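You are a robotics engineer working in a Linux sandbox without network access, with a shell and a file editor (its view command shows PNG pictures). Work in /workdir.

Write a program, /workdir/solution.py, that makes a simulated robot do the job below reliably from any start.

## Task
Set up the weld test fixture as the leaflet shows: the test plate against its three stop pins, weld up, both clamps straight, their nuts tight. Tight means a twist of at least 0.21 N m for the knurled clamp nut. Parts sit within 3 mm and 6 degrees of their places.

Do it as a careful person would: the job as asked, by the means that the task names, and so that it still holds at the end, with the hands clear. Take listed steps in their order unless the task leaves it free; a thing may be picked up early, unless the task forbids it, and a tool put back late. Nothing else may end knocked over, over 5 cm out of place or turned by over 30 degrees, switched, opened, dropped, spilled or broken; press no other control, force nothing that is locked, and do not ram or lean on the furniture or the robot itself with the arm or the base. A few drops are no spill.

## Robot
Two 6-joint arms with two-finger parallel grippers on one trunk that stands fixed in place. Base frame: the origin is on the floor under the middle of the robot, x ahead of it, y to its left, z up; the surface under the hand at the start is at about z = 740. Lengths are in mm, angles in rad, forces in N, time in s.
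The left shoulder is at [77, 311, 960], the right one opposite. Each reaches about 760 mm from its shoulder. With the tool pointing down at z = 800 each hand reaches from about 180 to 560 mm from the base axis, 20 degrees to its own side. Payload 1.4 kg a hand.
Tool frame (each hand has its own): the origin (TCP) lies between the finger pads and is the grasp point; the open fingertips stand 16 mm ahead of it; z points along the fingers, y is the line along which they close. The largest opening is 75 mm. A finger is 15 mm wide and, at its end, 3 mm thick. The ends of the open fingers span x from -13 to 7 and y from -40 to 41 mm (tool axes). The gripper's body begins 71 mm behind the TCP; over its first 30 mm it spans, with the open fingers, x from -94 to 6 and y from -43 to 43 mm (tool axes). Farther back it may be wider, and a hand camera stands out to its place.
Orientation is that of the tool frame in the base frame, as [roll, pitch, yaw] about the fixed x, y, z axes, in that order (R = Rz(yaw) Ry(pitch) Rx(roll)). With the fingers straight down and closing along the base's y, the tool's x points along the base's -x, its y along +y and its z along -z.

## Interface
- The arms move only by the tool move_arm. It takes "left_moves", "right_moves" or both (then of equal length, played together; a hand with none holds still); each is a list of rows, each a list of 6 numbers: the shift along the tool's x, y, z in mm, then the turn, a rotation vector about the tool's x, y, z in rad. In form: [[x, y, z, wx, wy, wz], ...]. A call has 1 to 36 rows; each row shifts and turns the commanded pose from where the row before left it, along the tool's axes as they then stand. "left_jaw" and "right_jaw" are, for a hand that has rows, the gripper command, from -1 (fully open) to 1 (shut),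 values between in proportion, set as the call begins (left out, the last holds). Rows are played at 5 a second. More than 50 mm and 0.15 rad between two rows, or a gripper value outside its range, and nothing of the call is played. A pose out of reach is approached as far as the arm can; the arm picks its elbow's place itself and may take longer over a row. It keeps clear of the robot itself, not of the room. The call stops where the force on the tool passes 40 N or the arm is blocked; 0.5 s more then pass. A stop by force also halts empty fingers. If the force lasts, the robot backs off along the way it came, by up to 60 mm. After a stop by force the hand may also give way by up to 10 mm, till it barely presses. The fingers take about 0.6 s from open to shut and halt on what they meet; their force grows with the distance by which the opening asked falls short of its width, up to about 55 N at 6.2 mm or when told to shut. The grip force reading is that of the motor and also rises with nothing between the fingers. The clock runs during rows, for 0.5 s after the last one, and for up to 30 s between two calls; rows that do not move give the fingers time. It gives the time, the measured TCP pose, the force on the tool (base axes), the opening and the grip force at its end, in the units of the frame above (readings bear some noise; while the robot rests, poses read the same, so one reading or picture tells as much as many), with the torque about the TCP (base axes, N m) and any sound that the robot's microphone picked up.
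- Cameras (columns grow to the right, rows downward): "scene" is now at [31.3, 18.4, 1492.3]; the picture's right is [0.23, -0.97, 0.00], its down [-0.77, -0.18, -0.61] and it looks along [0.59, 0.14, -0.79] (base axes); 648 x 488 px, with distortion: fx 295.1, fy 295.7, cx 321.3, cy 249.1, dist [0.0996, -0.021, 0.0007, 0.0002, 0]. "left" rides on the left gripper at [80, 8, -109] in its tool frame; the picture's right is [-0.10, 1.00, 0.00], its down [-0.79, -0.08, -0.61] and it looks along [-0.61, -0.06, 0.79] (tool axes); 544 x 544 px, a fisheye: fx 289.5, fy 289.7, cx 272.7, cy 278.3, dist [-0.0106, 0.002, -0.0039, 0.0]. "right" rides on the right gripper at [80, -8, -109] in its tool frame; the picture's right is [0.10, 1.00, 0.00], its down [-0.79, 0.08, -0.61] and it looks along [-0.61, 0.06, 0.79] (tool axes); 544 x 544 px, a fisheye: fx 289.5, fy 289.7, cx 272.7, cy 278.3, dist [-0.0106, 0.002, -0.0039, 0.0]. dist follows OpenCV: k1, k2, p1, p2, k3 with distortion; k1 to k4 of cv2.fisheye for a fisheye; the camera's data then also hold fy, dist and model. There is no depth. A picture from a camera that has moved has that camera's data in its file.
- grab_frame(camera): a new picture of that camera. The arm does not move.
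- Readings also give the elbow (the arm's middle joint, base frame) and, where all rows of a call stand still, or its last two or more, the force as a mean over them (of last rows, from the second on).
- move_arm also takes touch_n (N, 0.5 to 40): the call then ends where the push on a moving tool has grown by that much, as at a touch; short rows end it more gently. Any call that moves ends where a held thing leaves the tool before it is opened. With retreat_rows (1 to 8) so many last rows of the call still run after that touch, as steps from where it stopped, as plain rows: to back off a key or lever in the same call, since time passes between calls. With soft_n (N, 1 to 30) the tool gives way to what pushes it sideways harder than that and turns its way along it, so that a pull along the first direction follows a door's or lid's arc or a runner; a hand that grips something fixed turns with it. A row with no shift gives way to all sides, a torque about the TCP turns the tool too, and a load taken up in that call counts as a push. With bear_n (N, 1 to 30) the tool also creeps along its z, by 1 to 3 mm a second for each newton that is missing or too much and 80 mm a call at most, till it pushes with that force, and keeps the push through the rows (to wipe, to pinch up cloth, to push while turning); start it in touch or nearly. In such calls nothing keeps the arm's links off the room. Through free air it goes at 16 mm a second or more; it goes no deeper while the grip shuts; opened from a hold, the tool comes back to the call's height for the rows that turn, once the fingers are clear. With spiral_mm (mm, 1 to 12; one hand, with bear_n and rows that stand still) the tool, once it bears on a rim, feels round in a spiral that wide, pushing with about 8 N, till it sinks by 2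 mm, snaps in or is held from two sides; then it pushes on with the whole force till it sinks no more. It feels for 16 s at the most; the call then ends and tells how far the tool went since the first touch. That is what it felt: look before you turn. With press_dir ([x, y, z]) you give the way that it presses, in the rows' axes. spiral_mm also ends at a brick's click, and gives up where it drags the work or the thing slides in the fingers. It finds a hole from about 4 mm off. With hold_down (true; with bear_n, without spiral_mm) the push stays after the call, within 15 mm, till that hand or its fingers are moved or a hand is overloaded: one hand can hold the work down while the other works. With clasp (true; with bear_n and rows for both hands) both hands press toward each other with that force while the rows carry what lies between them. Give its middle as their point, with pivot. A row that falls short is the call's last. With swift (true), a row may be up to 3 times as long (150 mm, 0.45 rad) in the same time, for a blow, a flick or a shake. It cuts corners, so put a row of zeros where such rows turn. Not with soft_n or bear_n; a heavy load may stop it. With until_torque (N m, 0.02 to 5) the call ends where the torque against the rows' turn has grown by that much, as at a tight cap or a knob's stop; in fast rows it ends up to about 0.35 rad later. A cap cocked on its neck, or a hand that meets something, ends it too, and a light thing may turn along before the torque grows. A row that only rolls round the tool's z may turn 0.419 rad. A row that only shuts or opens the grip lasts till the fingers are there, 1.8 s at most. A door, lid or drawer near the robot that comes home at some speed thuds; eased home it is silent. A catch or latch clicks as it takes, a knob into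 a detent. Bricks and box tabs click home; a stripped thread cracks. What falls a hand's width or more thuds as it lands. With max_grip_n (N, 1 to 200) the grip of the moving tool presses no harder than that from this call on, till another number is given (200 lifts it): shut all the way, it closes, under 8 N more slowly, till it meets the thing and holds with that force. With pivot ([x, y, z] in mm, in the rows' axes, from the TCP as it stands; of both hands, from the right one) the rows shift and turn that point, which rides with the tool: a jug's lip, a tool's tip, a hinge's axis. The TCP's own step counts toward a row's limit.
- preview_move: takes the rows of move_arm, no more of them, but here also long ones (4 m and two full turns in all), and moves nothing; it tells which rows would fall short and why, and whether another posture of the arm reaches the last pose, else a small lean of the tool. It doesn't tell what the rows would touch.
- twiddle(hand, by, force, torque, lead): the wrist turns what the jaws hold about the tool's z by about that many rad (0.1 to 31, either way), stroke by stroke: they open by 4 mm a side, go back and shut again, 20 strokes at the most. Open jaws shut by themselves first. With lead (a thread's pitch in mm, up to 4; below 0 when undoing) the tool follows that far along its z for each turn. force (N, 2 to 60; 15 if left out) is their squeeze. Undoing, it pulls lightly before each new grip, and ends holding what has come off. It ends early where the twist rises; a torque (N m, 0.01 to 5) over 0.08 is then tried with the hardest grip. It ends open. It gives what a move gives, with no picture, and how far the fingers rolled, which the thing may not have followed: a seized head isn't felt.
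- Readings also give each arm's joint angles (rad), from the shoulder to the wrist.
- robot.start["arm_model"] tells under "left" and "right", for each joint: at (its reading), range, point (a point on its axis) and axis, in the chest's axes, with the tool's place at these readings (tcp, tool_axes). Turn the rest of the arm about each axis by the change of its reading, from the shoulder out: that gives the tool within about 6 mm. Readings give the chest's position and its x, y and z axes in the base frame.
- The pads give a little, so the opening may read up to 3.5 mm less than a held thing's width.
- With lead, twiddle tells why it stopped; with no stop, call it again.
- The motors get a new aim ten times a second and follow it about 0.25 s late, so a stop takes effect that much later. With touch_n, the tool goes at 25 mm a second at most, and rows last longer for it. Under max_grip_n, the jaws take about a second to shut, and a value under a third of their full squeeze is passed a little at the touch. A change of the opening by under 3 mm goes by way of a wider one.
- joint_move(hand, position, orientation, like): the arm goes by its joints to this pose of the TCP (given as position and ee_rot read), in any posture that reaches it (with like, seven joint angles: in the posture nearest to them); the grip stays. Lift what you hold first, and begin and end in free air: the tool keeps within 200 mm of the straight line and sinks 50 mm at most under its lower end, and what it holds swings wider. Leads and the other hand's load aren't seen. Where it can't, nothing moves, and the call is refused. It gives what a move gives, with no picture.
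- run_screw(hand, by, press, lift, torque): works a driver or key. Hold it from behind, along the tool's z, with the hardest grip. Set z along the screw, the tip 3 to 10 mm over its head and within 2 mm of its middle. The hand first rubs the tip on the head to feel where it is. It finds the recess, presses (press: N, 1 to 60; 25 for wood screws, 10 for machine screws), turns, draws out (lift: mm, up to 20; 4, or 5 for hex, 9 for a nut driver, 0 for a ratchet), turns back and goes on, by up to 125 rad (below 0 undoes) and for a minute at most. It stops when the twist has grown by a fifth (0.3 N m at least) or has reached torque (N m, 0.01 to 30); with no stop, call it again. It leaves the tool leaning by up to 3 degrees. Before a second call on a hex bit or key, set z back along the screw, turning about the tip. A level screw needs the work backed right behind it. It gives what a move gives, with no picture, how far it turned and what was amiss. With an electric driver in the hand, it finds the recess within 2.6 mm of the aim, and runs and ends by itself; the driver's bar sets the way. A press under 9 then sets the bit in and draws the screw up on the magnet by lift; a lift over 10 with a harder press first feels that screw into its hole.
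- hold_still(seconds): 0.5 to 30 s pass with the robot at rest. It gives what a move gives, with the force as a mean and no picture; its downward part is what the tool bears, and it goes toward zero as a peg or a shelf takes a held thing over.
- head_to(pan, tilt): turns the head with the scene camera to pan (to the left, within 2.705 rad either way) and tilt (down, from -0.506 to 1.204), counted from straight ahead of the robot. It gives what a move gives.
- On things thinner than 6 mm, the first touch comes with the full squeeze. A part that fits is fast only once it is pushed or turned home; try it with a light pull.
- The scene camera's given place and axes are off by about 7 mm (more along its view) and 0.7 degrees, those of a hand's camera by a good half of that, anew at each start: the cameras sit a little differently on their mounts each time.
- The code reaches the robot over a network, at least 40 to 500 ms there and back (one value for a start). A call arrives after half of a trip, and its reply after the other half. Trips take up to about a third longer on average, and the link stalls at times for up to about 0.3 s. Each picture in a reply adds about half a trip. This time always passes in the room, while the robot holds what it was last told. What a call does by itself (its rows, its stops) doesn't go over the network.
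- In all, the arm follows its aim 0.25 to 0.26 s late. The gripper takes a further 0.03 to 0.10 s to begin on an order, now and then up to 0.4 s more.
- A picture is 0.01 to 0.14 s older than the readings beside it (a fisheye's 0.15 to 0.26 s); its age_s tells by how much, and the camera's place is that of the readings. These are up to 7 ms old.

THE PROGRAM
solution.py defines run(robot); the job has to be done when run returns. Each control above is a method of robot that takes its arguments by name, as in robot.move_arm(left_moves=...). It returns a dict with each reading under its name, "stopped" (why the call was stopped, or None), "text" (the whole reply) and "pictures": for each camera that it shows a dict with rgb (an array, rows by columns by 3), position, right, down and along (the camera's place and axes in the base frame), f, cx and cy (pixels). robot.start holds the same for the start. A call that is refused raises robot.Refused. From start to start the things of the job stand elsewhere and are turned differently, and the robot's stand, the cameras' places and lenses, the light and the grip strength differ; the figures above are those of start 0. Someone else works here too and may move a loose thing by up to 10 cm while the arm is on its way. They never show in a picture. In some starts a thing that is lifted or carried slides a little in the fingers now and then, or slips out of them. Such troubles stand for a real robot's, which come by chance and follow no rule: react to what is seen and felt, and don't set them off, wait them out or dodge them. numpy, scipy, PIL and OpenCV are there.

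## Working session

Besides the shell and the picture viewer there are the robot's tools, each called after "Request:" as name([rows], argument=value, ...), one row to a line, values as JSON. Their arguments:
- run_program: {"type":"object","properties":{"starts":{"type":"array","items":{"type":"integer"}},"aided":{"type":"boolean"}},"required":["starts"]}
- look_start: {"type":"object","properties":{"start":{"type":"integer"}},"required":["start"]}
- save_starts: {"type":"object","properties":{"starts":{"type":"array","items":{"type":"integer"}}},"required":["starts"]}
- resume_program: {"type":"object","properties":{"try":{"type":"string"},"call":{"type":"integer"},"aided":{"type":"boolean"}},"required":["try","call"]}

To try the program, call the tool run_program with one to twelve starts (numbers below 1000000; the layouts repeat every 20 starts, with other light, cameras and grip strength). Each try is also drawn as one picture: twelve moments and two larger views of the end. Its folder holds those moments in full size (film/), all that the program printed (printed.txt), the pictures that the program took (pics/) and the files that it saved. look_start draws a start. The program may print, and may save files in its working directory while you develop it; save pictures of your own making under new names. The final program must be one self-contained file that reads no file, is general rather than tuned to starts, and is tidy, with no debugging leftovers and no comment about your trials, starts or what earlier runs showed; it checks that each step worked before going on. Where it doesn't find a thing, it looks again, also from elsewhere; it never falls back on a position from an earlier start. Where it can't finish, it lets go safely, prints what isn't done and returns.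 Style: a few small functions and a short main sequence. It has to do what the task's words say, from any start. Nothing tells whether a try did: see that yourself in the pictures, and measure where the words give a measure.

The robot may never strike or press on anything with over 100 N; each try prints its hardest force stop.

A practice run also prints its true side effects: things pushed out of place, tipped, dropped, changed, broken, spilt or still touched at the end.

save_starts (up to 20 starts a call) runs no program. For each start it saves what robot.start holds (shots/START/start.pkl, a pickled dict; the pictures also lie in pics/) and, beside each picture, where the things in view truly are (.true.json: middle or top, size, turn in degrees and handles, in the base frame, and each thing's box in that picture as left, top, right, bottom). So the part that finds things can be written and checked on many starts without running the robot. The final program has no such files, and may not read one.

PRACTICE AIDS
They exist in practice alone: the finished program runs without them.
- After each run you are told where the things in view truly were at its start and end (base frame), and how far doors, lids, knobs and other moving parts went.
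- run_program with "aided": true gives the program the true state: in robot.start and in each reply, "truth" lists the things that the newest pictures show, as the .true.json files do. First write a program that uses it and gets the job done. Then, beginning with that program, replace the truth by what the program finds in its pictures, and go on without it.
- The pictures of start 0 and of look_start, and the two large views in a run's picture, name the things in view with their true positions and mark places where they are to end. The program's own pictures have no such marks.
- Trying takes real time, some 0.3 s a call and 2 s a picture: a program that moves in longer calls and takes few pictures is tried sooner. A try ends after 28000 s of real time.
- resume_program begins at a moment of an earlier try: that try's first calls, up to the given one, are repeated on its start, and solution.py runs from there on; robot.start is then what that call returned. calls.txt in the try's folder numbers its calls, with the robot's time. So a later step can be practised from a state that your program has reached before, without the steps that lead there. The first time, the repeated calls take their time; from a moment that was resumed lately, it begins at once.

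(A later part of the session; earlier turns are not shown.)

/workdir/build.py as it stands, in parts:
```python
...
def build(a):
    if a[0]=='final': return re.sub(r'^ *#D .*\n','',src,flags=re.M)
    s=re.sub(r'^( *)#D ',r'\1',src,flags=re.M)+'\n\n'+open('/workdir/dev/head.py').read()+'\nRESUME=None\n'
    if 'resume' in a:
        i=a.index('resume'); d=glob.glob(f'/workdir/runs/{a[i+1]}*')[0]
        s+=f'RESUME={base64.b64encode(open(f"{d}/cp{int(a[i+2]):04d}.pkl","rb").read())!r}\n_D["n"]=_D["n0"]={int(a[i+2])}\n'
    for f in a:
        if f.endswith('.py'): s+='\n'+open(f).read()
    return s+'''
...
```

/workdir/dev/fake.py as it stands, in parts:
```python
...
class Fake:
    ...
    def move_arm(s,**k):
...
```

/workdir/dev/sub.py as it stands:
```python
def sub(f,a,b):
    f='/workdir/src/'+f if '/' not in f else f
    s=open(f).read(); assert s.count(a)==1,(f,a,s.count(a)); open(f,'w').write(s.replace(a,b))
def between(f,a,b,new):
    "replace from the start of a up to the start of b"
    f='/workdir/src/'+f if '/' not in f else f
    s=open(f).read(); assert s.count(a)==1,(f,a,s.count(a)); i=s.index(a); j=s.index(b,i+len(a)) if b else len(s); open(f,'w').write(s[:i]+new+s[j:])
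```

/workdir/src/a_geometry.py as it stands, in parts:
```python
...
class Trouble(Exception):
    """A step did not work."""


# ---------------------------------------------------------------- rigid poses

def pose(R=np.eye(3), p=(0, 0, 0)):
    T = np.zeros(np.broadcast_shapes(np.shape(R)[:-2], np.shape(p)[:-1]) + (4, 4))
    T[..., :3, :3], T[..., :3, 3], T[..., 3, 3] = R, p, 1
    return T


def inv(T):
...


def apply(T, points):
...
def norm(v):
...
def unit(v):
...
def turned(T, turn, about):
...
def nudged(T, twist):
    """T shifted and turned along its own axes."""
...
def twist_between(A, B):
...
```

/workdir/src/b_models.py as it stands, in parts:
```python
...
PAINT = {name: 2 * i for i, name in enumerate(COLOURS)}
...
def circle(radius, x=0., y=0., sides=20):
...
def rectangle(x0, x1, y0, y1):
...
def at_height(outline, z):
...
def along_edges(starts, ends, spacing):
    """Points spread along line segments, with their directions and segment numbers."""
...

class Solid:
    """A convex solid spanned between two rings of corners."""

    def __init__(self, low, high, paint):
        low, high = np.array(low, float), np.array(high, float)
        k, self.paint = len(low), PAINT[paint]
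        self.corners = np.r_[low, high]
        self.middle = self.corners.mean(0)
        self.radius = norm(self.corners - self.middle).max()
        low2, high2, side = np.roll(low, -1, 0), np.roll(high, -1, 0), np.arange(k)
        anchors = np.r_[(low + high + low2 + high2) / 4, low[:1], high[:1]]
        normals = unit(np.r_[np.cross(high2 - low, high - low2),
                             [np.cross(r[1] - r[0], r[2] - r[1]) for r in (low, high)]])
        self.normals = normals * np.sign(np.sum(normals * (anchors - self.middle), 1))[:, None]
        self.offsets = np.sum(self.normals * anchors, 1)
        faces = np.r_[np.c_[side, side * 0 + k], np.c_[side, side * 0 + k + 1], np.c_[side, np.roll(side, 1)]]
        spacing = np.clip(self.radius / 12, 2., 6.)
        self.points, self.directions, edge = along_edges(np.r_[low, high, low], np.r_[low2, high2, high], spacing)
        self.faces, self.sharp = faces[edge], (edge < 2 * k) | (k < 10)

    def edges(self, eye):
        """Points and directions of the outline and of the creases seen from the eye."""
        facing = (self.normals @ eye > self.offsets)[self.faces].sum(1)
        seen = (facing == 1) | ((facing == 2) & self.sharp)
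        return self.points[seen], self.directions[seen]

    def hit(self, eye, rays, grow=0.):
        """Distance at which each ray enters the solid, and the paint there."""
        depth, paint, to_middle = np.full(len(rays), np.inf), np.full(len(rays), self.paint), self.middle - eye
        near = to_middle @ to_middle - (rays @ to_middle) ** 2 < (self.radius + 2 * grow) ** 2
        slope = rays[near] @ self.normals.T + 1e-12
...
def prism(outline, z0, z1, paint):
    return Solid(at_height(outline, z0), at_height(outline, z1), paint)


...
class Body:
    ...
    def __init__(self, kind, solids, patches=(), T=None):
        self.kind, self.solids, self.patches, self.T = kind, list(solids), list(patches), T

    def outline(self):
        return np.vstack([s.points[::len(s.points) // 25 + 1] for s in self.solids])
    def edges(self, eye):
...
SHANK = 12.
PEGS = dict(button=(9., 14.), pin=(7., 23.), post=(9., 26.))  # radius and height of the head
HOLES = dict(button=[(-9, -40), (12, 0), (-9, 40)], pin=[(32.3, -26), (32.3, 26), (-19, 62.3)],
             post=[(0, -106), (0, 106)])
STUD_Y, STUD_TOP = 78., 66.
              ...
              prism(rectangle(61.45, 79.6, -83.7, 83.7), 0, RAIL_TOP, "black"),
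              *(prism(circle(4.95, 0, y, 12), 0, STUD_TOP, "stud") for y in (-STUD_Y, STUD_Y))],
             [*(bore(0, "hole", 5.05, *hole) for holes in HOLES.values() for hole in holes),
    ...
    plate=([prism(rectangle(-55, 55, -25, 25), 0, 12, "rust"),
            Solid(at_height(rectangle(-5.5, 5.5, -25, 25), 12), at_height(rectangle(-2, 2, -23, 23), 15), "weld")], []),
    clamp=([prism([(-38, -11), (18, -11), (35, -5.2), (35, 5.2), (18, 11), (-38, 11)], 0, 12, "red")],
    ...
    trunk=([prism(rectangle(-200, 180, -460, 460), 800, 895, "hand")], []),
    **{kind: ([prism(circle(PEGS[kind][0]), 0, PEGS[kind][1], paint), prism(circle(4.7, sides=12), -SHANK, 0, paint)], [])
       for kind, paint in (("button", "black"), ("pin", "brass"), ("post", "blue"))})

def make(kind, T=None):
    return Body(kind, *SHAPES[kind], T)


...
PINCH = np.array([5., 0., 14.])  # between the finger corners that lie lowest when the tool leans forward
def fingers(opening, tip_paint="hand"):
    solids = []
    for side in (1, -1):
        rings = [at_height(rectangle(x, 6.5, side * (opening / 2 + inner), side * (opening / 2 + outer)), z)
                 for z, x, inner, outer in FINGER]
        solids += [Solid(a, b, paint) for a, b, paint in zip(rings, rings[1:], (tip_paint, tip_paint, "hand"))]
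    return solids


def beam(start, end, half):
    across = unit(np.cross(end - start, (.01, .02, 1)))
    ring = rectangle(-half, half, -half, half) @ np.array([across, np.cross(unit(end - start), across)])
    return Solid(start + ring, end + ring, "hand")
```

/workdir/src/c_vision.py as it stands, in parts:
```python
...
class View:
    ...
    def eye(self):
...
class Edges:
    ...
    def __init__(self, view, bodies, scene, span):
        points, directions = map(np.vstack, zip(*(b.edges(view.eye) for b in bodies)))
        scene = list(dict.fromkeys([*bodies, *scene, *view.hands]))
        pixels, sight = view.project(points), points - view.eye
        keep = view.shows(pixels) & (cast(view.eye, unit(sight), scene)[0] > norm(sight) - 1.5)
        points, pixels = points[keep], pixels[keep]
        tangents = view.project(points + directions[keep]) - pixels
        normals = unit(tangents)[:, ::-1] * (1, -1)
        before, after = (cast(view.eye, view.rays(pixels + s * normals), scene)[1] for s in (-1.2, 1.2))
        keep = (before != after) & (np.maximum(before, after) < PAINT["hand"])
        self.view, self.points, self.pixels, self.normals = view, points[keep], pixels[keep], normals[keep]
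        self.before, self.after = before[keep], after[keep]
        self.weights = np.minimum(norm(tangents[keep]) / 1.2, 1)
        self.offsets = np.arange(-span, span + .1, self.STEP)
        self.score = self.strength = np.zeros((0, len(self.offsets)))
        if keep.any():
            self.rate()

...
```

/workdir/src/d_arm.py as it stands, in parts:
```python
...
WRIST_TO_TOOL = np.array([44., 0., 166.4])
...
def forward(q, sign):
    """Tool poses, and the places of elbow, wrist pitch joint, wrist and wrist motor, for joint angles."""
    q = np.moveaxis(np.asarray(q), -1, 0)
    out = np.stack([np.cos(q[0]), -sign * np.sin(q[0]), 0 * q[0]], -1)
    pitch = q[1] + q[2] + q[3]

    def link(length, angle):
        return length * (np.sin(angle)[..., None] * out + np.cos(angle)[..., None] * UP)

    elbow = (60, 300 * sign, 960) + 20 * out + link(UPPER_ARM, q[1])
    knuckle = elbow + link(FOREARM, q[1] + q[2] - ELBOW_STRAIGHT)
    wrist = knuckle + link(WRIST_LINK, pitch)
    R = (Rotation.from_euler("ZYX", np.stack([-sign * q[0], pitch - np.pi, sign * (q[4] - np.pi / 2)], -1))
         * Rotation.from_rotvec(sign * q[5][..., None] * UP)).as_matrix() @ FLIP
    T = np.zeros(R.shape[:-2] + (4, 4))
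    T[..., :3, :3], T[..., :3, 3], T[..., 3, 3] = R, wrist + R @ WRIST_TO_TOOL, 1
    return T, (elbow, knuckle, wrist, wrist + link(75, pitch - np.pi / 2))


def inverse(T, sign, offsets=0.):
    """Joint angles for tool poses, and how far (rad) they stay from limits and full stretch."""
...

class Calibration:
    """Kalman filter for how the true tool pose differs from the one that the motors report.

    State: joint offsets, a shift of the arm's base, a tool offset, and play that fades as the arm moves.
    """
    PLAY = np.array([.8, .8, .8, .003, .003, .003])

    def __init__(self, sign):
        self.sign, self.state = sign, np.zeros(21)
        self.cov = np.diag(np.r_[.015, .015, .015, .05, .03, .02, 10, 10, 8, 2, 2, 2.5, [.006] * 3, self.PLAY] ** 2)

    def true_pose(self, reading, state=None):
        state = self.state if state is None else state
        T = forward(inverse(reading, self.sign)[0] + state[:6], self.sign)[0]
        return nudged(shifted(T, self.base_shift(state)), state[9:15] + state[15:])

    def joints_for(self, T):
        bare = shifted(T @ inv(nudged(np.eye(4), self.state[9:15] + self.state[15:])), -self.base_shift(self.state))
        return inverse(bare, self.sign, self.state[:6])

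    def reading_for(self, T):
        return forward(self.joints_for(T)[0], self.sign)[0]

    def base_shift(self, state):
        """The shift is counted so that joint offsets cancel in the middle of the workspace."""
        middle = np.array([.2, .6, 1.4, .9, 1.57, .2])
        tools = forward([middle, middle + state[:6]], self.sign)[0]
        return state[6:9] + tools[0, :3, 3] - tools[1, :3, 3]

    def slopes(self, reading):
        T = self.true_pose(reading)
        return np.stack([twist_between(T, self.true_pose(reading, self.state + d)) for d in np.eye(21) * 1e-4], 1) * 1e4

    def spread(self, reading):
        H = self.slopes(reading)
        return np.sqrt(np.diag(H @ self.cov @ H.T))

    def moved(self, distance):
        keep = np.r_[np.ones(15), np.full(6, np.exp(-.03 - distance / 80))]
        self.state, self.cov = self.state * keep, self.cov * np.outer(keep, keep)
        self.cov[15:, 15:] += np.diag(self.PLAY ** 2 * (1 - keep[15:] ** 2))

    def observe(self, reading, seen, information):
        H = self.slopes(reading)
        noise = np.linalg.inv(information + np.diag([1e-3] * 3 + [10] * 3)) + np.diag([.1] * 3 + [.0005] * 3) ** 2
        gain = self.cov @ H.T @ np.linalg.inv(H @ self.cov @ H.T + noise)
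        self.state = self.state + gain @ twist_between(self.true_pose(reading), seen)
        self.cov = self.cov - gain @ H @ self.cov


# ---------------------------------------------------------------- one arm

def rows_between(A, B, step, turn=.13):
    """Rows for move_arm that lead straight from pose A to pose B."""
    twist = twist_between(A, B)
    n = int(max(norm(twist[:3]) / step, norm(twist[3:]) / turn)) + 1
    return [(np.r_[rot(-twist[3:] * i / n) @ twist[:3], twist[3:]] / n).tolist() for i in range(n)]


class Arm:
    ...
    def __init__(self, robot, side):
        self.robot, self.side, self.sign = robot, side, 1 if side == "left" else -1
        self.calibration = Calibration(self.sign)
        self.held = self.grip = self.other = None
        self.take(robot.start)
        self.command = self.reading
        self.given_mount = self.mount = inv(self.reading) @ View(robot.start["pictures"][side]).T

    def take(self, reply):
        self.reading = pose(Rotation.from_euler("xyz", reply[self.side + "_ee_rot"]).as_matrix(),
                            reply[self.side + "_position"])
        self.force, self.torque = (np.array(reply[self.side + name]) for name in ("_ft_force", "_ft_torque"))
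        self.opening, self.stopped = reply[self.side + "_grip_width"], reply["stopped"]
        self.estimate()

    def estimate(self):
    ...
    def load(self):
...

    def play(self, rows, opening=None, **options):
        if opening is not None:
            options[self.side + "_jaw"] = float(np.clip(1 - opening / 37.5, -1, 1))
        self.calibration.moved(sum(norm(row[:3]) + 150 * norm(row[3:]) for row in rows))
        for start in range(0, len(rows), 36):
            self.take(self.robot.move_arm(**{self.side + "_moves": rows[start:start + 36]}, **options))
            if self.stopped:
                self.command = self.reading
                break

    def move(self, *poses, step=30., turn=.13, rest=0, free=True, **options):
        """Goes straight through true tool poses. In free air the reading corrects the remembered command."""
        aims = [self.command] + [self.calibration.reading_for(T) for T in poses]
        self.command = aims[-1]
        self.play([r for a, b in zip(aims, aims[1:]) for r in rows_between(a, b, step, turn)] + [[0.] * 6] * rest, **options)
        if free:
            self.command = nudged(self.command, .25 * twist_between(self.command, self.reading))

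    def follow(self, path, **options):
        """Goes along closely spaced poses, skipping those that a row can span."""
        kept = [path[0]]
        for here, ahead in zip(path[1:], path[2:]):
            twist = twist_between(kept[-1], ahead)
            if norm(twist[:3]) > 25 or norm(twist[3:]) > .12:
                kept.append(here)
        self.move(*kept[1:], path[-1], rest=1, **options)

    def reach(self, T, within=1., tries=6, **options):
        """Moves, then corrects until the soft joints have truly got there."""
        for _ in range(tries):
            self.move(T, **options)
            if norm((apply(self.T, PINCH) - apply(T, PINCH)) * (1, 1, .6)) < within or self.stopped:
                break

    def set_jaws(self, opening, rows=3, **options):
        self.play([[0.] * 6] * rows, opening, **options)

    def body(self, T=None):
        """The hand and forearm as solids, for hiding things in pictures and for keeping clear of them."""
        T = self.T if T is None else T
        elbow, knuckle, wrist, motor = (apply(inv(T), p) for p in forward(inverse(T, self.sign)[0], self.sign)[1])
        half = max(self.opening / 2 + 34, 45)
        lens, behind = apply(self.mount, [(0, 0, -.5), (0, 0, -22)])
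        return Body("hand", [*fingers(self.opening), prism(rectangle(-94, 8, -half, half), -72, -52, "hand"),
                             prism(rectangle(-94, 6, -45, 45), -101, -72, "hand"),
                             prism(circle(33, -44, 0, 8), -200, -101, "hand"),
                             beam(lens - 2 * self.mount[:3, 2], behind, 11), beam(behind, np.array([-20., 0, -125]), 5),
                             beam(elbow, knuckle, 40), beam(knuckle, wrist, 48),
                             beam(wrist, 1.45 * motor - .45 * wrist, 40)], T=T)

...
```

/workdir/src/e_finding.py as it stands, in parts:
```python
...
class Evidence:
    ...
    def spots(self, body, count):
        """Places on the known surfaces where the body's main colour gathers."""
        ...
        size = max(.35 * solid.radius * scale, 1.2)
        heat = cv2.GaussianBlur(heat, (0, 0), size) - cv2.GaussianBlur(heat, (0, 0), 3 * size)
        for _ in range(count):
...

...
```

```bash
cd /workdir && python3 - <<'E'
import sys; sys.path.insert(0,'/workdir/dev')
from sub import *
between('d_arm.py','class Calibration:','# ---------------------------------------------------------------- one arm','''class Calibration:
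    """Kalman filter for how the true tool pose differs from the one that the motors report.

    Its state holds joint offsets, shift and lean of the arm's base, sag under weight, a tool offset, a drift that
    fades as the arm moves, and for the first joint, which no weight preloads, the backlash and where it stands in it.
    """
    OFFSET, SHIFT, LEAN, SAG, TOOL, DRIFT = (slice(*ends) for ends in itertools.pairwise((0, 6, 9, 11, 16, 22, 28)))
    BACKLASH, SLACK = 28, 29
    DRIFT_SIZE = np.array([.7, .7, .7, .002, .002, .002])

    def __init__(self, sign):
        self.sign, self.state = sign, np.zeros(30)
        self.state[self.SAG], self.state[self.BACKLASH] = (-.003, -.003, -.003, -.008, -.002), .0025
        self.cov = np.diag(np.r_[.015, .015, .015, .05, .03, .02, 10, 10, 8, .008, .008, .001, .003, .003, .004, .001,
                                 2, 2, 2.5, [.006] * 3, self.DRIFT_SIZE, .0006, .002] ** 2)

    def joint_errors(self, q, state):
        heights = forward(q + np.eye(7, 6, -1) * 1e-3, self.sign)[0][:, 2] @ (-44, 0, -110, 1)
        levers, sag = (heights[1:] - heights[0]) * 10, state[self.SAG]
        errors = state[self.OFFSET] + np.r_[state[self.SLACK], sag[:4] * levers[1:5], 0]
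        errors[4] += sag[4] * np.tanh(levers[4] / .05)
        return errors

    def base(self, state):
        """The base's shift is counted so that joint offsets cancel in the middle of the workspace."""
        middle = np.array([.2, .6, 1.4, .9, 1.57, .2])
        read, true = forward([middle, middle + state[self.OFFSET]], self.sign)[0][:, :3, 3]
        return turned(pose(p=state[self.SHIFT] + read - true), np.r_[state[self.LEAN], 0], read)

    def true_pose(self, reading, change=0.):
        state, q = self.state + change, inverse(reading, self.sign)[0]
        T = forward(q + self.joint_errors(q + state[self.OFFSET], state), self.sign)[0]
        return nudged(self.base(state) @ T, state[self.TOOL] + state[self.DRIFT])

    def joints_for(self, T):
        bare = inv(self.base(self.state)) @ T @ inv(nudged(np.eye(4), self.state[self.TOOL] + self.state[self.DRIFT]))
        return inverse(bare, self.sign, self.state[self.OFFSET])

    def commands_for(self, start, poses):
        """Commands that take up the backlash where the first joint must turn, and else rest in its middle."""
        commands, yaw = [], self.joints_for(start)[0][0]
        for q in self.joints_for(np.array(poses))[0]:
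            way = np.sign(q[0] - yaw) * (abs(q[0] - yaw) > .0007)
            yaw, links = q[0] if way else yaw, q + self.state[self.OFFSET]
            motors = links - self.joint_errors(links, self.state)
            motors[0] = q[0] + way * self.state[self.BACKLASH]
            commands.append(forward(motors, self.sign)[0])
        return commands

    def moved(self, distance, yaw_steps):
        keep = np.exp(-.02 - distance / 100)
        change, noise = np.eye(30), np.zeros(30)
        change[self.DRIFT] *= keep
        noise[self.DRIFT] = self.DRIFT_SIZE * np.sqrt(1 - keep ** 2)
        slack, backlash = self.state[[self.SLACK, self.BACKLASH]]
        noise[self.SLACK] = .0004
        for step in yaw_steps:
            slack -= step
            if abs(slack) > backlash:
                side, noise[self.SLACK] = (.2 * np.sign(step), .002) if abs(step) > .012 else (np.sign(slack), .0005)
                slack, change[self.SLACK] = side * backlash, side * change[self.BACKLASH]
        self.state, self.cov = change @ self.state, change @ self.cov @ change.T + np.diag(noise ** 2)
        self.state[self.SLACK] = slack

    def slopes(self, reading):
        T = self.true_pose(reading)
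        return np.stack([twist_between(T, self.true_pose(reading, d)) for d in np.eye(30) * 1e-4], 1) * 1e4

    def spread(self, reading):
        H = self.slopes(reading)
        return np.sqrt(np.diag(H @ self.cov @ H.T))

    def observe(self, reading, seen, information):
        H = self.slopes(reading)
        noise = np.linalg.inv(information + np.diag([1e-3] * 3 + [10] * 3)) + np.diag([.1] * 3 + [.0005] * 3) ** 2
        gain = self.cov @ H.T @ np.linalg.inv(H @ self.cov @ H.T + noise)
        self.state = self.state + gain @ twist_between(self.true_pose(reading), seen)
        self.cov = self.cov - gain @ H @ self.cov


''')
sub('d_arm.py','''    T = np.zeros(R.shape[:-2] + (4, 4))
    T[..., :3, :3], T[..., :3, 3], T[..., 3, 3] = R, wrist + R @ WRIST_TO_TOOL, 1
    return T, (elbow''','''    return pose(R, wrist + R @ WRIST_TO_TOOL), (elbow''')
sub('d_arm.py','''        self.command = self.reading
        self.given_mount''','''        self.command, self.free_moves = self.reading, 0
        self.given_mount''')
between('d_arm.py','    def play(self','    def body(self','''    def play(self, rows, opening=None, **options):
        """Plays rows from the commanded pose on, and keeps track of that pose."""
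        if opening is not None:
            options[self.side + "_jaw"] = float(np.clip(1 - opening / 37.5, -1, 1))
        for start in range(0, len(rows), 36):
            batch, before = rows[start:start + 36], self.reading
            path = list(itertools.accumulate(np.array(batch), nudged, initial=self.command))
            self.take(self.robot.move_arm(**{self.side + "_moves": batch}, **options))
            self.command = self.reading if self.stopped else path[-1]
            yaws = inverse(np.array([before, *([] if self.stopped else path[1:-1]), self.reading]), self.sign)[0][:, 0]
            self.calibration.moved(sum(norm(row[:3]) + 150 * norm(row[3:]) for row in batch), np.diff(yaws))
            self.estimate()
            if self.stopped:
                break
        if self.held and self.opening < WIDTH[self.held.kind] * .75 - 1.5:
            part, self.held = self.held, None
            raise Lost(part)

    def move(self, *poses, step=30., turn=.13, wait=0, rest=0, free=True, **options):
        """Goes straight through true tool poses. In free air the reading corrects the remembered command."""
        aims = [self.command] + self.calibration.commands_for(self.T, poses)
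        rows = [row for a, b in itertools.pairwise(aims) for row in rows_between(a, b, step, turn)]
        self.play([STILL] * wait + rows + [STILL] * rest, **options)
        if free:
            self.free_moves += 1
            miss = twist_between(self.command, self.reading)
            self.command = nudged(self.command, miss * (.7 if norm(miss[:3]) > 7 else 1 / min(self.free_moves + 1, 15)))

    def follow(self, path, **options):
        """Goes along closely spaced poses, skipping those that a row can span, and slows down at the end."""
        kept = [path[0]]
        for here, ahead in itertools.pairwise(path[1:]):
            twist = twist_between(kept[-1], ahead)
            if norm(twist[:3]) > 25 or norm(twist[3:]) > .11:
                kept.append(here)
        last = twist_between(kept[-1], path[-1])
        self.move(*kept[1:], *(nudged(kept[-1], last * s) for s in (.65, 1)), rest=1, **options)

    def reach(self, T, within=1., tries=3, **options):
        """Moves, then corrects until the soft joints have truly got there."""
        for _ in range(tries):
            self.move(T, **options)
            if norm((apply(self.T, PINCH) - apply(T, PINCH)) * (1, 1, .6)) < within or self.stopped:
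                break

    def set_jaws(self, opening, rows=3, **options):
        self.play([STILL] * rows, opening, **options)

''')
sub('d_arm.py','''def rows_between''','''STILL = [0.] * 6


def rows_between''')
sub('d_arm.py','''reply["stopped"]
        self.estimate()
''','''reply["stopped"]
''')
sub('d_arm.py','''        self.take(robot.start)
''','''        self.take(robot.start)
        self.estimate()
''')
sub('a_geometry.py','''    """A step did not work."""
''','''    """A step did not work."""


class Lost(Trouble):
    """A part is not where it was thought to be."""

    def __init__(self, part):
        super().__init__(f"the {part.kind} is not where it was")
        self.part = part
''')
between('b_models.py','class Solid:','    def edges(self, eye):\n        """Points','''class Solid:
    """A convex solid spanned over rings of corners."""

    def __init__(self, rings, paint):
        rings, self.paint = np.array(rings, float), PAINT[paint]
        ahead, k = np.roll(rings, -1, 1), rings.shape[1]
        self.corners = rings.reshape(-1, 3)
        self.middle = (self.corners.min(0) + self.corners.max(0)) / 2
        self.radius = norm(self.corners - self.middle).max()
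        low, high, low2, high2 = (a.reshape(-1, 3) for a in (rings[:-1], rings[1:], ahead[:-1], ahead[1:]))
        anchors = np.r_[(low + high + low2 + high2) / 4, rings[[0, -1], 0]]
        normals = unit(np.r_[np.cross(high2 - low, high - low2),
                             [np.cross(r[1] - r[0], r[2] - r[1]) for r in rings[[0, -1]]]])
        self.normals = normals * np.sign(np.sum(normals * (anchors - self.corners.mean(0)), 1))[:, None]
        self.offsets = np.sum(self.normals * anchors, 1)
        sides, n = np.arange(len(low)), len(low)
        faces = np.r_[np.c_[np.r_[[n] * k, sides], np.r_[sides, [n + 1] * k]], np.c_[sides, sides // k * k + (sides - 1) % k]]
        self.points, self.directions, edge = along_edges(np.r_[self.corners, low], np.r_[ahead.reshape(-1, 3), high],
                                                         np.clip(self.radius / 12, 2., 6.))
        self.faces = faces[edge]
        self.sharp = (self.faces.max(1) >= n) | (k < 10)

''')
sub('b_models.py','''    return Solid(at_height(outline, z0), at_height(outline, z1), paint)
''','''    return Solid([at_height(outline, z0), at_height(outline, z1)], paint)


def lathe(profile, paint, y=0., sides=20):
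    return Solid([at_height(circle(radius, 0, y, sides), z) for radius, z in profile], paint)


def peg(radius, height, paint):
    return [lathe([(radius, 0), (radius, height - .7), (radius - .7, height)], paint),
            lathe([(3.8, -SHANK), (4.6, .8 - SHANK), (4.6, 0)], paint, sides=12)], []
''')
sub('b_models.py','''Solid(at_height(rectangle(-5.5, 5.5, -25, 25), 12), at_height(rectangle(-2, 2, -23, 23), 15), "weld")''','''Solid([at_height(rectangle(-5.5, 5.5, -25, 25), 12), at_height(rectangle(-2, 2, -23, 23), 15)], "weld")''')
between('b_models.py','    **{kind: (','\n\ndef make','''    button=peg(9, 14, "black"), pin=peg(7, 23, "brass"), post=peg(9, 26, "blue"))
''')
sub('b_models.py','''PEGS = dict(button=(9., 14.), pin=(7., 23.), post=(9., 26.))  # radius and height of the head
''','''PEGS = ("button", "pin", "post")
ROUND = (*PEGS, "washer", "nut")
WIDTH = dict(button=18., pin=14., post=18., plate=50., clamp=22., washer=22.3, nut=32., shield=3.)
''')
sub('b_models.py','Solid(a, b, paint) for','Solid([a, b], paint) for')
sub('b_models.py','Solid(start + ring, end + ring, "hand")','Solid([start + ring, end + ring], "hand")')
sub('b_models.py','''prism(circle(4.95, 0, y, 12), 0, STUD_TOP, "stud")''','''lathe([(4.95, 0), (4.95, STUD_TOP - 1), (4, STUD_TOP)], "stud", y, 12)''')
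sub('b_models.py','''list(patches), T
''','''list(patches), T
        self.holder = None  # the rack or stand that it sits in
''')
sub('c_vision.py','''np.minimum(norm(tangents[keep]) / 1.2, 1)''','''np.minimum(norm(tangents[keep]) / 1.2, 1) * np.where(self.before // 2 == self.after // 2, .4, 1)''')
sub('e_finding.py','''        heat = cv2.GaussianBlur(heat, (0, 0), size) - cv2.GaussianBlur(heat, (0, 0), 3 * size)''','''        heat = cv2.GaussianBlur(heat, (0, 0), size) - cv2.GaussianBlur(np.maximum(heat, self.known < 3), (0, 0), 3 * size)''')
E
python3 --version; grep -n "measure" runs/006_start{2,9}/log.txt | awk '{print $1,$3,$4,$5,$6,$7,$8,$9,$10,$11}' | cut -c15- | head -50; rm -f tmp/a.png; python3 - <<'E'
import sys,glob; sys.path.insert(0,'/workdir/dev')
import cv2,numpy as np
from mont import load
for f in sorted(glob.glob('src/[a-e]_*.py')): exec(open(f).read())
ims=[load('004_start2',i)['rgb'][::-1,::-1] for i in (63,64,65,66,67)]+[load('004_start0',i)['rgb'][::-1,::-1] for i in (63,65,67)]
ims=[cv2.resize(np.ascontiguousarray(i),(400,400)) for i in ims]
cv2.imwrite('tmp/a.png',np.vstack([np.hstack(ims[:4]),np.hstack(ims[4:])])[...,::-1])
E
```

```text
Python 3.13.15
2/log.txt:66:66 button 0.78/34 [-2.9 -1.6 3.4 -0.6 -2. 0. ]
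2/log.txt:73:72 button 0.72/25 [ 0. 0.1 0.1 -0. -0.7 -0.
2/log.txt:79:77 button 0.62/27 [ 0.6 0.2 -1.3 -2.2 3.7 0.
2/log.txt:102:97 button 0.76/30 [-0.6 -0.5 2.6 -1.8 -2.7 -0. ]
2/log.txt:109:103 button 0.80/36 [-0.5 -0.2 -0.2 1.2 4.4 -0. ]
2/log.txt:116:109 button 0.94/36 [ 0.2 -0.2 0.5 0.8 -2.2 -0.
2/log.txt:121:112 button 0.88/26 [-0.1 0.2 -0.6 -0.3 2.4 -0. ]
2/log.txt:144:137 button 0.81/26 [ 0.9 -0.3 0.7 2.4 -2.6 -0.
2/log.txt:151:143 button 0.67/25 [ 0.2 0.5 -0.2 -3.3 0.2 -0.
2/log.txt:157:148 button 0.77/29 [-2.2 -0.2 1.3 1.1 0.8 -0. ]
2/log.txt:162:151 button 0.77/29 [ 0.1 0. -0.3 0.2 2. -0.
2/log.txt:185:177 pin 0.75/33 [-2.6 -0.1 2.4 -0.4 1. 0. ]
2/log.txt:192:183 pin 0.76/28 [-0.2 0.2 0.1 0.4 2.1 0. ]
2/log.txt:198:188 pin 0.76/28 [-0.7 -0.1 0.1 0.4 1.6 -0. ]
2/log.txt:203:191 pin 0.77/26 [ 0.1 0. 0.2 0. -1.6 0.
2/log.txt:226:218 pin 0.59/18 [ 0.8 -0.5 2.2 0.2 -0.2 0.
2/log.txt:233:224 pin 0.68/24 [-0.7 -0.2 0. 0.4 0.2 0. ]
2/log.txt:238:228 pin 0.61/20 [ 1.1 0.1 -0.2 -0.7 -2.6 -0.
2/log.txt:243:231 pin 0.85/28 [-2.4 -0.1 0.7 0.8 0.5 -0. ]
2/log.txt:266:257 pin 0.72/30 [-1.6 -1. 2.5 0.2 -0.3 0. ]
2/log.txt:271:261 pin 0.64/25 [-0.4 0.2 -0.3 -1. -0.4 0. ]
2/log.txt:275:264 pin 0.64/25 [-0.7 -0. 0.1 -0.1 -0. 0. ]
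2/log.txt:280:267 pin 0.60/18 [-0.4 -0.1 -0.2 -0.8 0.2 -0. ]
2/log.txt:284:270 stopped in row 1 (left hand): the force on
9/log.txt:70:61 button 0.84/36 [-3.2 0.1 2. -0.5 -2.2 0. ]
9/log.txt:75:65 button 0.73/29 [ 0.2 -0.1 -0. 0.5 -0.2 0.
9/log.txt:79:68 button 0.82/33 [-0.1 0. 0. 0. -0. 0. ]
9/log.txt:101:87 button 0.86/29 [-1.6 -0.1 1.5 -0.3 0.5 0. ]
9/log.txt:108:93 button 0.81/30 [-0.5 -0. 0.5 0.4 -1.4 0. ]
9/log.txt:115:99 button 0.68/27 [ 0.1 -0. 0. -0.1 -0.5 0.
9/log.txt:138:120 button 0.70/19 [ 0.4 -0.3 0.3 -0.5 -2.9 0.
9/log.txt:143:124 button 0.62/22 [-0.3 -0.1 0.6 0.8 2.8 0. ]
9/log.txt:150:130 button 0.56/20 [ 0.5 -0. -0.2 -0.1 0.6 -0.
9/log.txt:155:133 button 0.63/21 [-0.9 0. 0.1 -0.1 0.3 0. ]
9/log.txt:178:160 pin 0.70/29 [-1.6 -0.7 3.8 2.4 -1.8 0. ]
9/log.txt:185:166 pin 0.79/28 [-0.4 0.1 -0.3 -2.9 0.5 0. ]
9/log.txt:192:172 pin 0.73/26 [ 0.2 0. -0.1 0.6 0. -0.
9/log.txt:197:175 pin 0.68/20 [ 0.5 -0.1 0.1 -1.1 -0.5 -0.
9/log.txt:220:202 pin 0.40/13 [-0. -0.3 0.7 1.9 -0.8 0. ]
9/log.txt:225:206 pin 0.67/22 [-2.9 -0.2 1.2 1.3 3.1 0. ]
9/log.txt:232:212 pin 0.68/23 [-0.5 0. 0.1 0. -0.4 0. ]
9/log.txt:237:215 pin 0.65/20 [ 0.3 -0. 0.4 -0.2 -1.3 0.
9/log.txt:260:242 pin 0.52/19 [-1.3 -0.6 1.8 0.6 0.9 -0. ]
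9/log.txt:267:248 pin 0.54/18 [-0.9 0.1 1.1 0.3 -0.3 -0. ]
9/log.txt:273:253 pin 0.53/19 [-0.3 -0.1 -0.9 0.1 -0.6 -0. ]
```

```bash
cd /workdir && ls && wc -l src/*.py dev/*.py && cat src/a_geometry.py src/b_models.py
```

```text
build.py
dev
pics
runs
shots
solution.py
src
start0
tmp
   93 src/a_geometry.py
  174 src/b_models.py
  162 src/c_vision.py
  250 src/d_arm.py
   98 src/e_finding.py
  136 src/f_cell.py
   57 src/g_survey.py
   97 src/h_handling.py
   49 src/i_steps.py
   29 dev/arm0.py
   66 dev/base.py
   34 dev/fake.py
   48 dev/head.py
   13 dev/mont.py
   57 dev/replay.py
    7 dev/sub.py
 1370 total
"""Sets up the weld test fixture in the leaflet's order, guided by the hand cameras."""
import itertools

import cv2
import numpy as np
from scipy.ndimage import gaussian_filter1d, maximum_filter1d
from scipy.spatial.transform import Rotation

DEG = np.pi / 180
UP = np.array([0., 0., 1.])


class Trouble(Exception):
    """A step did not work."""


class Lost(Trouble):
    """A part is not where it was thought to be."""

    def __init__(self, part):
        super().__init__(f"the {part.kind} is not where it was")
        self.part = part


# ---------------------------------------------------------------- rigid poses

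def pose(R=np.eye(3), p=(0, 0, 0)):
    T = np.zeros(np.broadcast_shapes(np.shape(R)[:-2], np.shape(p)[:-1]) + (4, 4))
    T[..., :3, :3], T[..., :3, 3], T[..., 3, 3] = R, p, 1
    return T


def inv(T):
    return pose(T[:3, :3].T, -T[:3, :3].T @ T[:3, 3])


def apply(T, points):
    return np.asarray(points, float) @ T[:3, :3].T + T[:3, 3]


def rot(vector):
    return cv2.Rodrigues(np.asarray(vector, float))[0]


def rotvec(R):
    return Rotation.from_matrix(R).as_rotvec()


def norm(v):
    return np.linalg.norm(v, axis=-1)


def unit(v):
    return v / (norm(v)[..., None] + 1e-12)


def wrap(angle, period=2 * np.pi):
    return (angle + period / 2) % period - period / 2


def flat(x=0., y=0., z=0., yaw=0.):
    return pose(rot(UP * yaw), (x, y, z))


def yaw_of(T):
    return np.arctan2(T[1, 0], T[0, 0])


def shifted(T, shift):
    return pose(T[..., :3, :3], T[..., :3, 3] + shift)


def turned(T, turn, about):
    R = rot(turn)
    return pose(R, about - R @ about) @ T


def nudged(T, twist):
    """T shifted and turned along its own axes."""
    return T @ pose(rot(twist[3:]), twist[:3])


def twist_between(A, B):
    D = inv(A) @ B
    return np.r_[D[:3, 3], rotvec(D[:3, :3])]


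def aimed(point, heading, tilt):
    """Tool poses with level jaws whose fingers lean from straight down toward the heading."""
    angles = np.stack(np.broadcast_arrays(heading, np.pi - tilt), -1)
    return pose(Rotation.from_euler("ZY", angles.reshape(-1, 2)).as_matrix().reshape(angles.shape[:-1] + (3, 3)), point)


# ---------------------------------------------------------------- shapes of things

COLOURS = dict(  # of level and of upright faces
    bench=((80, 96, 83), (80, 96, 83)), base=((90, 90, 90), (49, 55, 51)), hole=((32, 32, 32), (32, 32, 32)),
    label=((150, 147, 140), (150, 147, 140)), black=((47, 46, 45), (25, 26, 25)), slot=((12, 12, 12), (12, 12, 12)),
    steel=((100, 101, 100), (50, 58, 52)), stud=((75, 75, 75), (82, 83, 84)), wood=((155, 145, 131), (80, 82, 72)),
    bore=((70, 65, 57), (70, 65, 57)), brass=((110, 85, 40), (100, 77, 35)), blue=((56, 86, 131), (32, 44, 60)),
    rust=((99, 76, 64), (36, 31, 25)), red=((134, 50, 45), (52, 25, 20)), redbore=((45, 12, 9), (45, 12, 9)),
    weld=((78, 72, 70), (66, 60, 58)), yellow=((160, 132, 42), (104, 85, 28)), hand=((45, 45, 45), (28, 29, 28)))
PAINT = {name: 2 * i for i, name in enumerate(COLOURS)}
PALETTE = np.array(list(COLOURS.values()), float).reshape(-1, 3)


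def circle(radius, x=0., y=0., sides=20):
    angles = np.arange(sides) * 2 * np.pi / sides
    return np.c_[np.cos(angles), np.sin(angles)] * radius / np.sqrt(np.cos(np.pi / sides)) + (x, y)


def rectangle(x0, x1, y0, y1):
    return np.array([(x0, y0), (x1, y0), (x1, y1), (x0, y1)], float)


def at_height(outline, z):
    return np.c_[outline, np.full(len(outline), float(z))]


def along_edges(starts, ends, spacing):
    """Points spread along line segments, with their directions and segment numbers."""
    counts = np.maximum(np.round(norm(ends - starts) / spacing), 1).astype(int)
    which = np.repeat(np.arange(len(starts)), counts)
    share = np.concatenate([(np.arange(n) + .5) / n for n in counts])[:, None]
    return starts[which] + share * (ends - starts)[which], unit(ends - starts)[which], which


class Solid:
    """A convex solid spanned over rings of corners."""

    def __init__(self, rings, paint):
        rings, self.paint = np.array(rings, float), PAINT[paint]
        ahead, k = np.roll(rings, -1, 1), rings.shape[1]
        self.corners = rings.reshape(-1, 3)
        self.middle = (self.corners.min(0) + self.corners.max(0)) / 2
        self.radius = norm(self.corners - self.middle).max()
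        low, high, low2, high2 = (a.reshape(-1, 3) for a in (rings[:-1], rings[1:], ahead[:-1], ahead[1:]))
        anchors = np.r_[(low + high + low2 + high2) / 4, rings[[0, -1], 0]]
        normals = unit(np.r_[np.cross(high2 - low, high - low2),
                             [np.cross(r[1] - r[0], r[2] - r[1]) for r in rings[[0, -1]]]])
        self.normals = normals * np.sign(np.sum(normals * (anchors - self.corners.mean(0)), 1))[:, None]
        self.offsets = np.sum(self.normals * anchors, 1)
        sides, n = np.arange(len(low)), len(low)
        faces = np.r_[np.c_[np.r_[[n] * k, sides], np.r_[sides, [n + 1] * k]], np.c_[sides, sides // k * k + (sides - 1) % k]]
        self.points, self.directions, edge = along_edges(np.r_[self.corners, low], np.r_[ahead.reshape(-1, 3), high],
                                                         np.clip(self.radius / 12, 2., 6.))
        self.faces = faces[edge]
        self.sharp = (self.faces.max(1) >= n) | (k < 10)

    def edges(self, eye):
        """Points and directions of the outline and of the creases seen from the eye."""
        facing = (self.normals @ eye > self.offsets)[self.faces].sum(1)
        seen = (facing == 1) | ((facing == 2) & self.sharp)
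        return self.points[seen], self.directions[seen]

    def hit(self, eye, rays, grow=0.):
        """Distance at which each ray enters the solid, and the paint there."""
        depth, paint, to_middle = np.full(len(rays), np.inf), np.full(len(rays), self.paint), self.middle - eye
        near = to_middle @ to_middle - (rays @ to_middle) ** 2 < (self.radius + 2 * grow) ** 2
        slope = rays[near] @ self.normals.T + 1e-12
        reach = (self.offsets + grow - self.normals @ eye) / slope
        entries = np.where(slope < 0, reach, -np.inf)
        enter, leave = entries.max(1), np.where(slope > 0, reach, np.inf).min(1)
        depth[near] = np.where((enter < leave) & (enter > 0), enter, np.inf)
        paint[near] += entries[:, -2:].max(1) < enter
        return depth, paint

    def distance(self, points):
        return (points @ self.normals.T - self.offsets).max(-1)


def prism(outline, z0, z1, paint):
    return Solid([at_height(outline, z0), at_height(outline, z1)], paint)


def lathe(profile, paint, y=0., sides=20):
    return Solid([at_height(circle(radius, 0, y, sides), z) for radius, z in profile], paint)


def peg(radius, height, paint):
    return [lathe([(radius, 0), (radius, height - .7), (radius - .7, height)], paint),
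            lathe([(3.8, -SHANK), (4.6, .8 - SHANK), (4.6, 0)], paint, sides=12)], []


def patch(outline, z, paint):
    """A hole or label, drawn as a film on a level face."""
    film = prism(outline, z - .02, z + .02, paint)
    film.sharp[:] = False
    return film


class Body:
    """A thing made of solids and patches, with its pose T in the base frame."""

    def __init__(self, kind, solids, patches=(), T=None):
        self.kind, self.solids, self.patches, self.T = kind, list(solids), list(patches), T
        self.holder = None  # the rack or stand that it sits in

    def outline(self):
        return np.vstack([s.points[::len(s.points) // 25 + 1] for s in self.solids])

    def edges(self, eye):
        local = apply(inv(self.T), eye)
        points, directions = zip(*(s.edges(local) for s in self.solids + self.patches))
        return apply(self.T, np.vstack(points)), np.vstack(directions) @ self.T[:3, :3].T


BENCH_Z = 740.
BLOCK = 22.  # height of the fixture's base and of both racks; their frames lie in their top faces
SHANK = 12.
PEGS = ("button", "pin", "post")
ROUND = (*PEGS, "washer", "nut")
WIDTH = dict(button=18., pin=14., post=18., plate=50., clamp=22., washer=22.3, nut=32., shield=3.)
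HOLES = dict(button=[(-9, -40), (12, 0), (-9, 40)], pin=[(32.3, -26), (32.3, 26), (-19, 62.3)],
             post=[(0, -106), (0, 106)])
STUD_Y, STUD_TOP = 78., 66.
SLOT_X, RAIL_TOP = 70.6, 13.
RACK_HOLES = [(x, y) for y in (-25, 25) for x in (-63, -21, 21, 63)]


def bore(z, paint, radius=5.1, x=0., y=0.):
    return patch(circle(radius, x, y, 12), z, paint)


SHAPES = dict(
    fixture=([prism(rectangle(-70, 90, -130, 130), -21.6, 0, "base"),
              prism(rectangle(61.45, 79.6, -83.7, 83.7), 0, RAIL_TOP, "black"),
              *(lathe([(4.95, 0), (4.95, STUD_TOP - 1), (4, STUD_TOP)], "stud", y, 12) for y in (-STUD_Y, STUD_Y))],
             [*(bore(0, "hole", 5.05, *hole) for holes in HOLES.values() for hole in holes),
              patch(rectangle(-62, -47.85, -55.1, 55.1), .62, "label"),
              patch(rectangle(SLOT_X - 1.9, SLOT_X + 1.9, -75.5, 75.5), RAIL_TOP, "slot")]),
    rack=([prism(rectangle(-85, 85, -47, 47), -BLOCK, 0, "wood")], [bore(0, "bore", 5.1, *h) for h in RACK_HOLES]),
    stand=([prism(rectangle(-86, 86, -22, 22), -BLOCK, 0, "wood")], []),
    plate=([prism(rectangle(-55, 55, -25, 25), 0, 12, "rust"),
            Solid([at_height(rectangle(-5.5, 5.5, -25, 25), 12), at_height(rectangle(-2, 2, -23, 23), 15)], "weld")], []),
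    clamp=([prism([(-38, -11), (18, -11), (35, -5.2), (35, 5.2), (18, 11), (-38, 11)], 0, 12, "red")],
           [bore(z, "redbore", 5.7) for z in (0, 12)]),
    washer=([prism(circle(11.15), 0, 8, "steel")], [bore(z, "hole", 5.7) for z in (0, 8)]),
    nut=([prism(circle(16.2), 6, 20, "black"), prism(circle(10), 0, 6, "black")], [bore(z, "slot", 5.4) for z in (0, 20)]),
    shield=([prism(rectangle(-75, 75, -1.5, 1.5), 0, 75, "yellow")], []),
    trunk=([prism(rectangle(-200, 180, -460, 460), 800, 895, "hand")], []),
    button=peg(9, 14, "black"), pin=peg(7, 23, "brass"), post=peg(9, 26, "blue"))


def make(kind, T=None):
    return Body(kind, *SHAPES[kind], T)


FINGER = [(15.4, -3.6, 0., 2.65), (-1.1, -19.1, 0., 5.7), (-30., -51.7, 2.85, 19.7), (-56., -85., 3., 34.)]
PINCH = np.array([5., 0., 14.])  # between the finger corners that lie lowest when the tool leans forward


def fingers(opening, tip_paint="hand"):
    solids = []
    for side in (1, -1):
        rings = [at_height(rectangle(x, 6.5, side * (opening / 2 + inner), side * (opening / 2 + outer)), z)
                 for z, x, inner, outer in FINGER]
        solids += [Solid([a, b], paint) for a, b, paint in zip(rings, rings[1:], (tip_paint, tip_paint, "hand"))]
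    return solids


def beam(start, end, half):
    across = unit(np.cross(end - start, (.01, .02, 1)))
    ring = rectangle(-half, half, -half, half) @ np.array([across, np.cross(unit(end - start), across)])
    return Solid([start + ring, end + ring], "hand")
```

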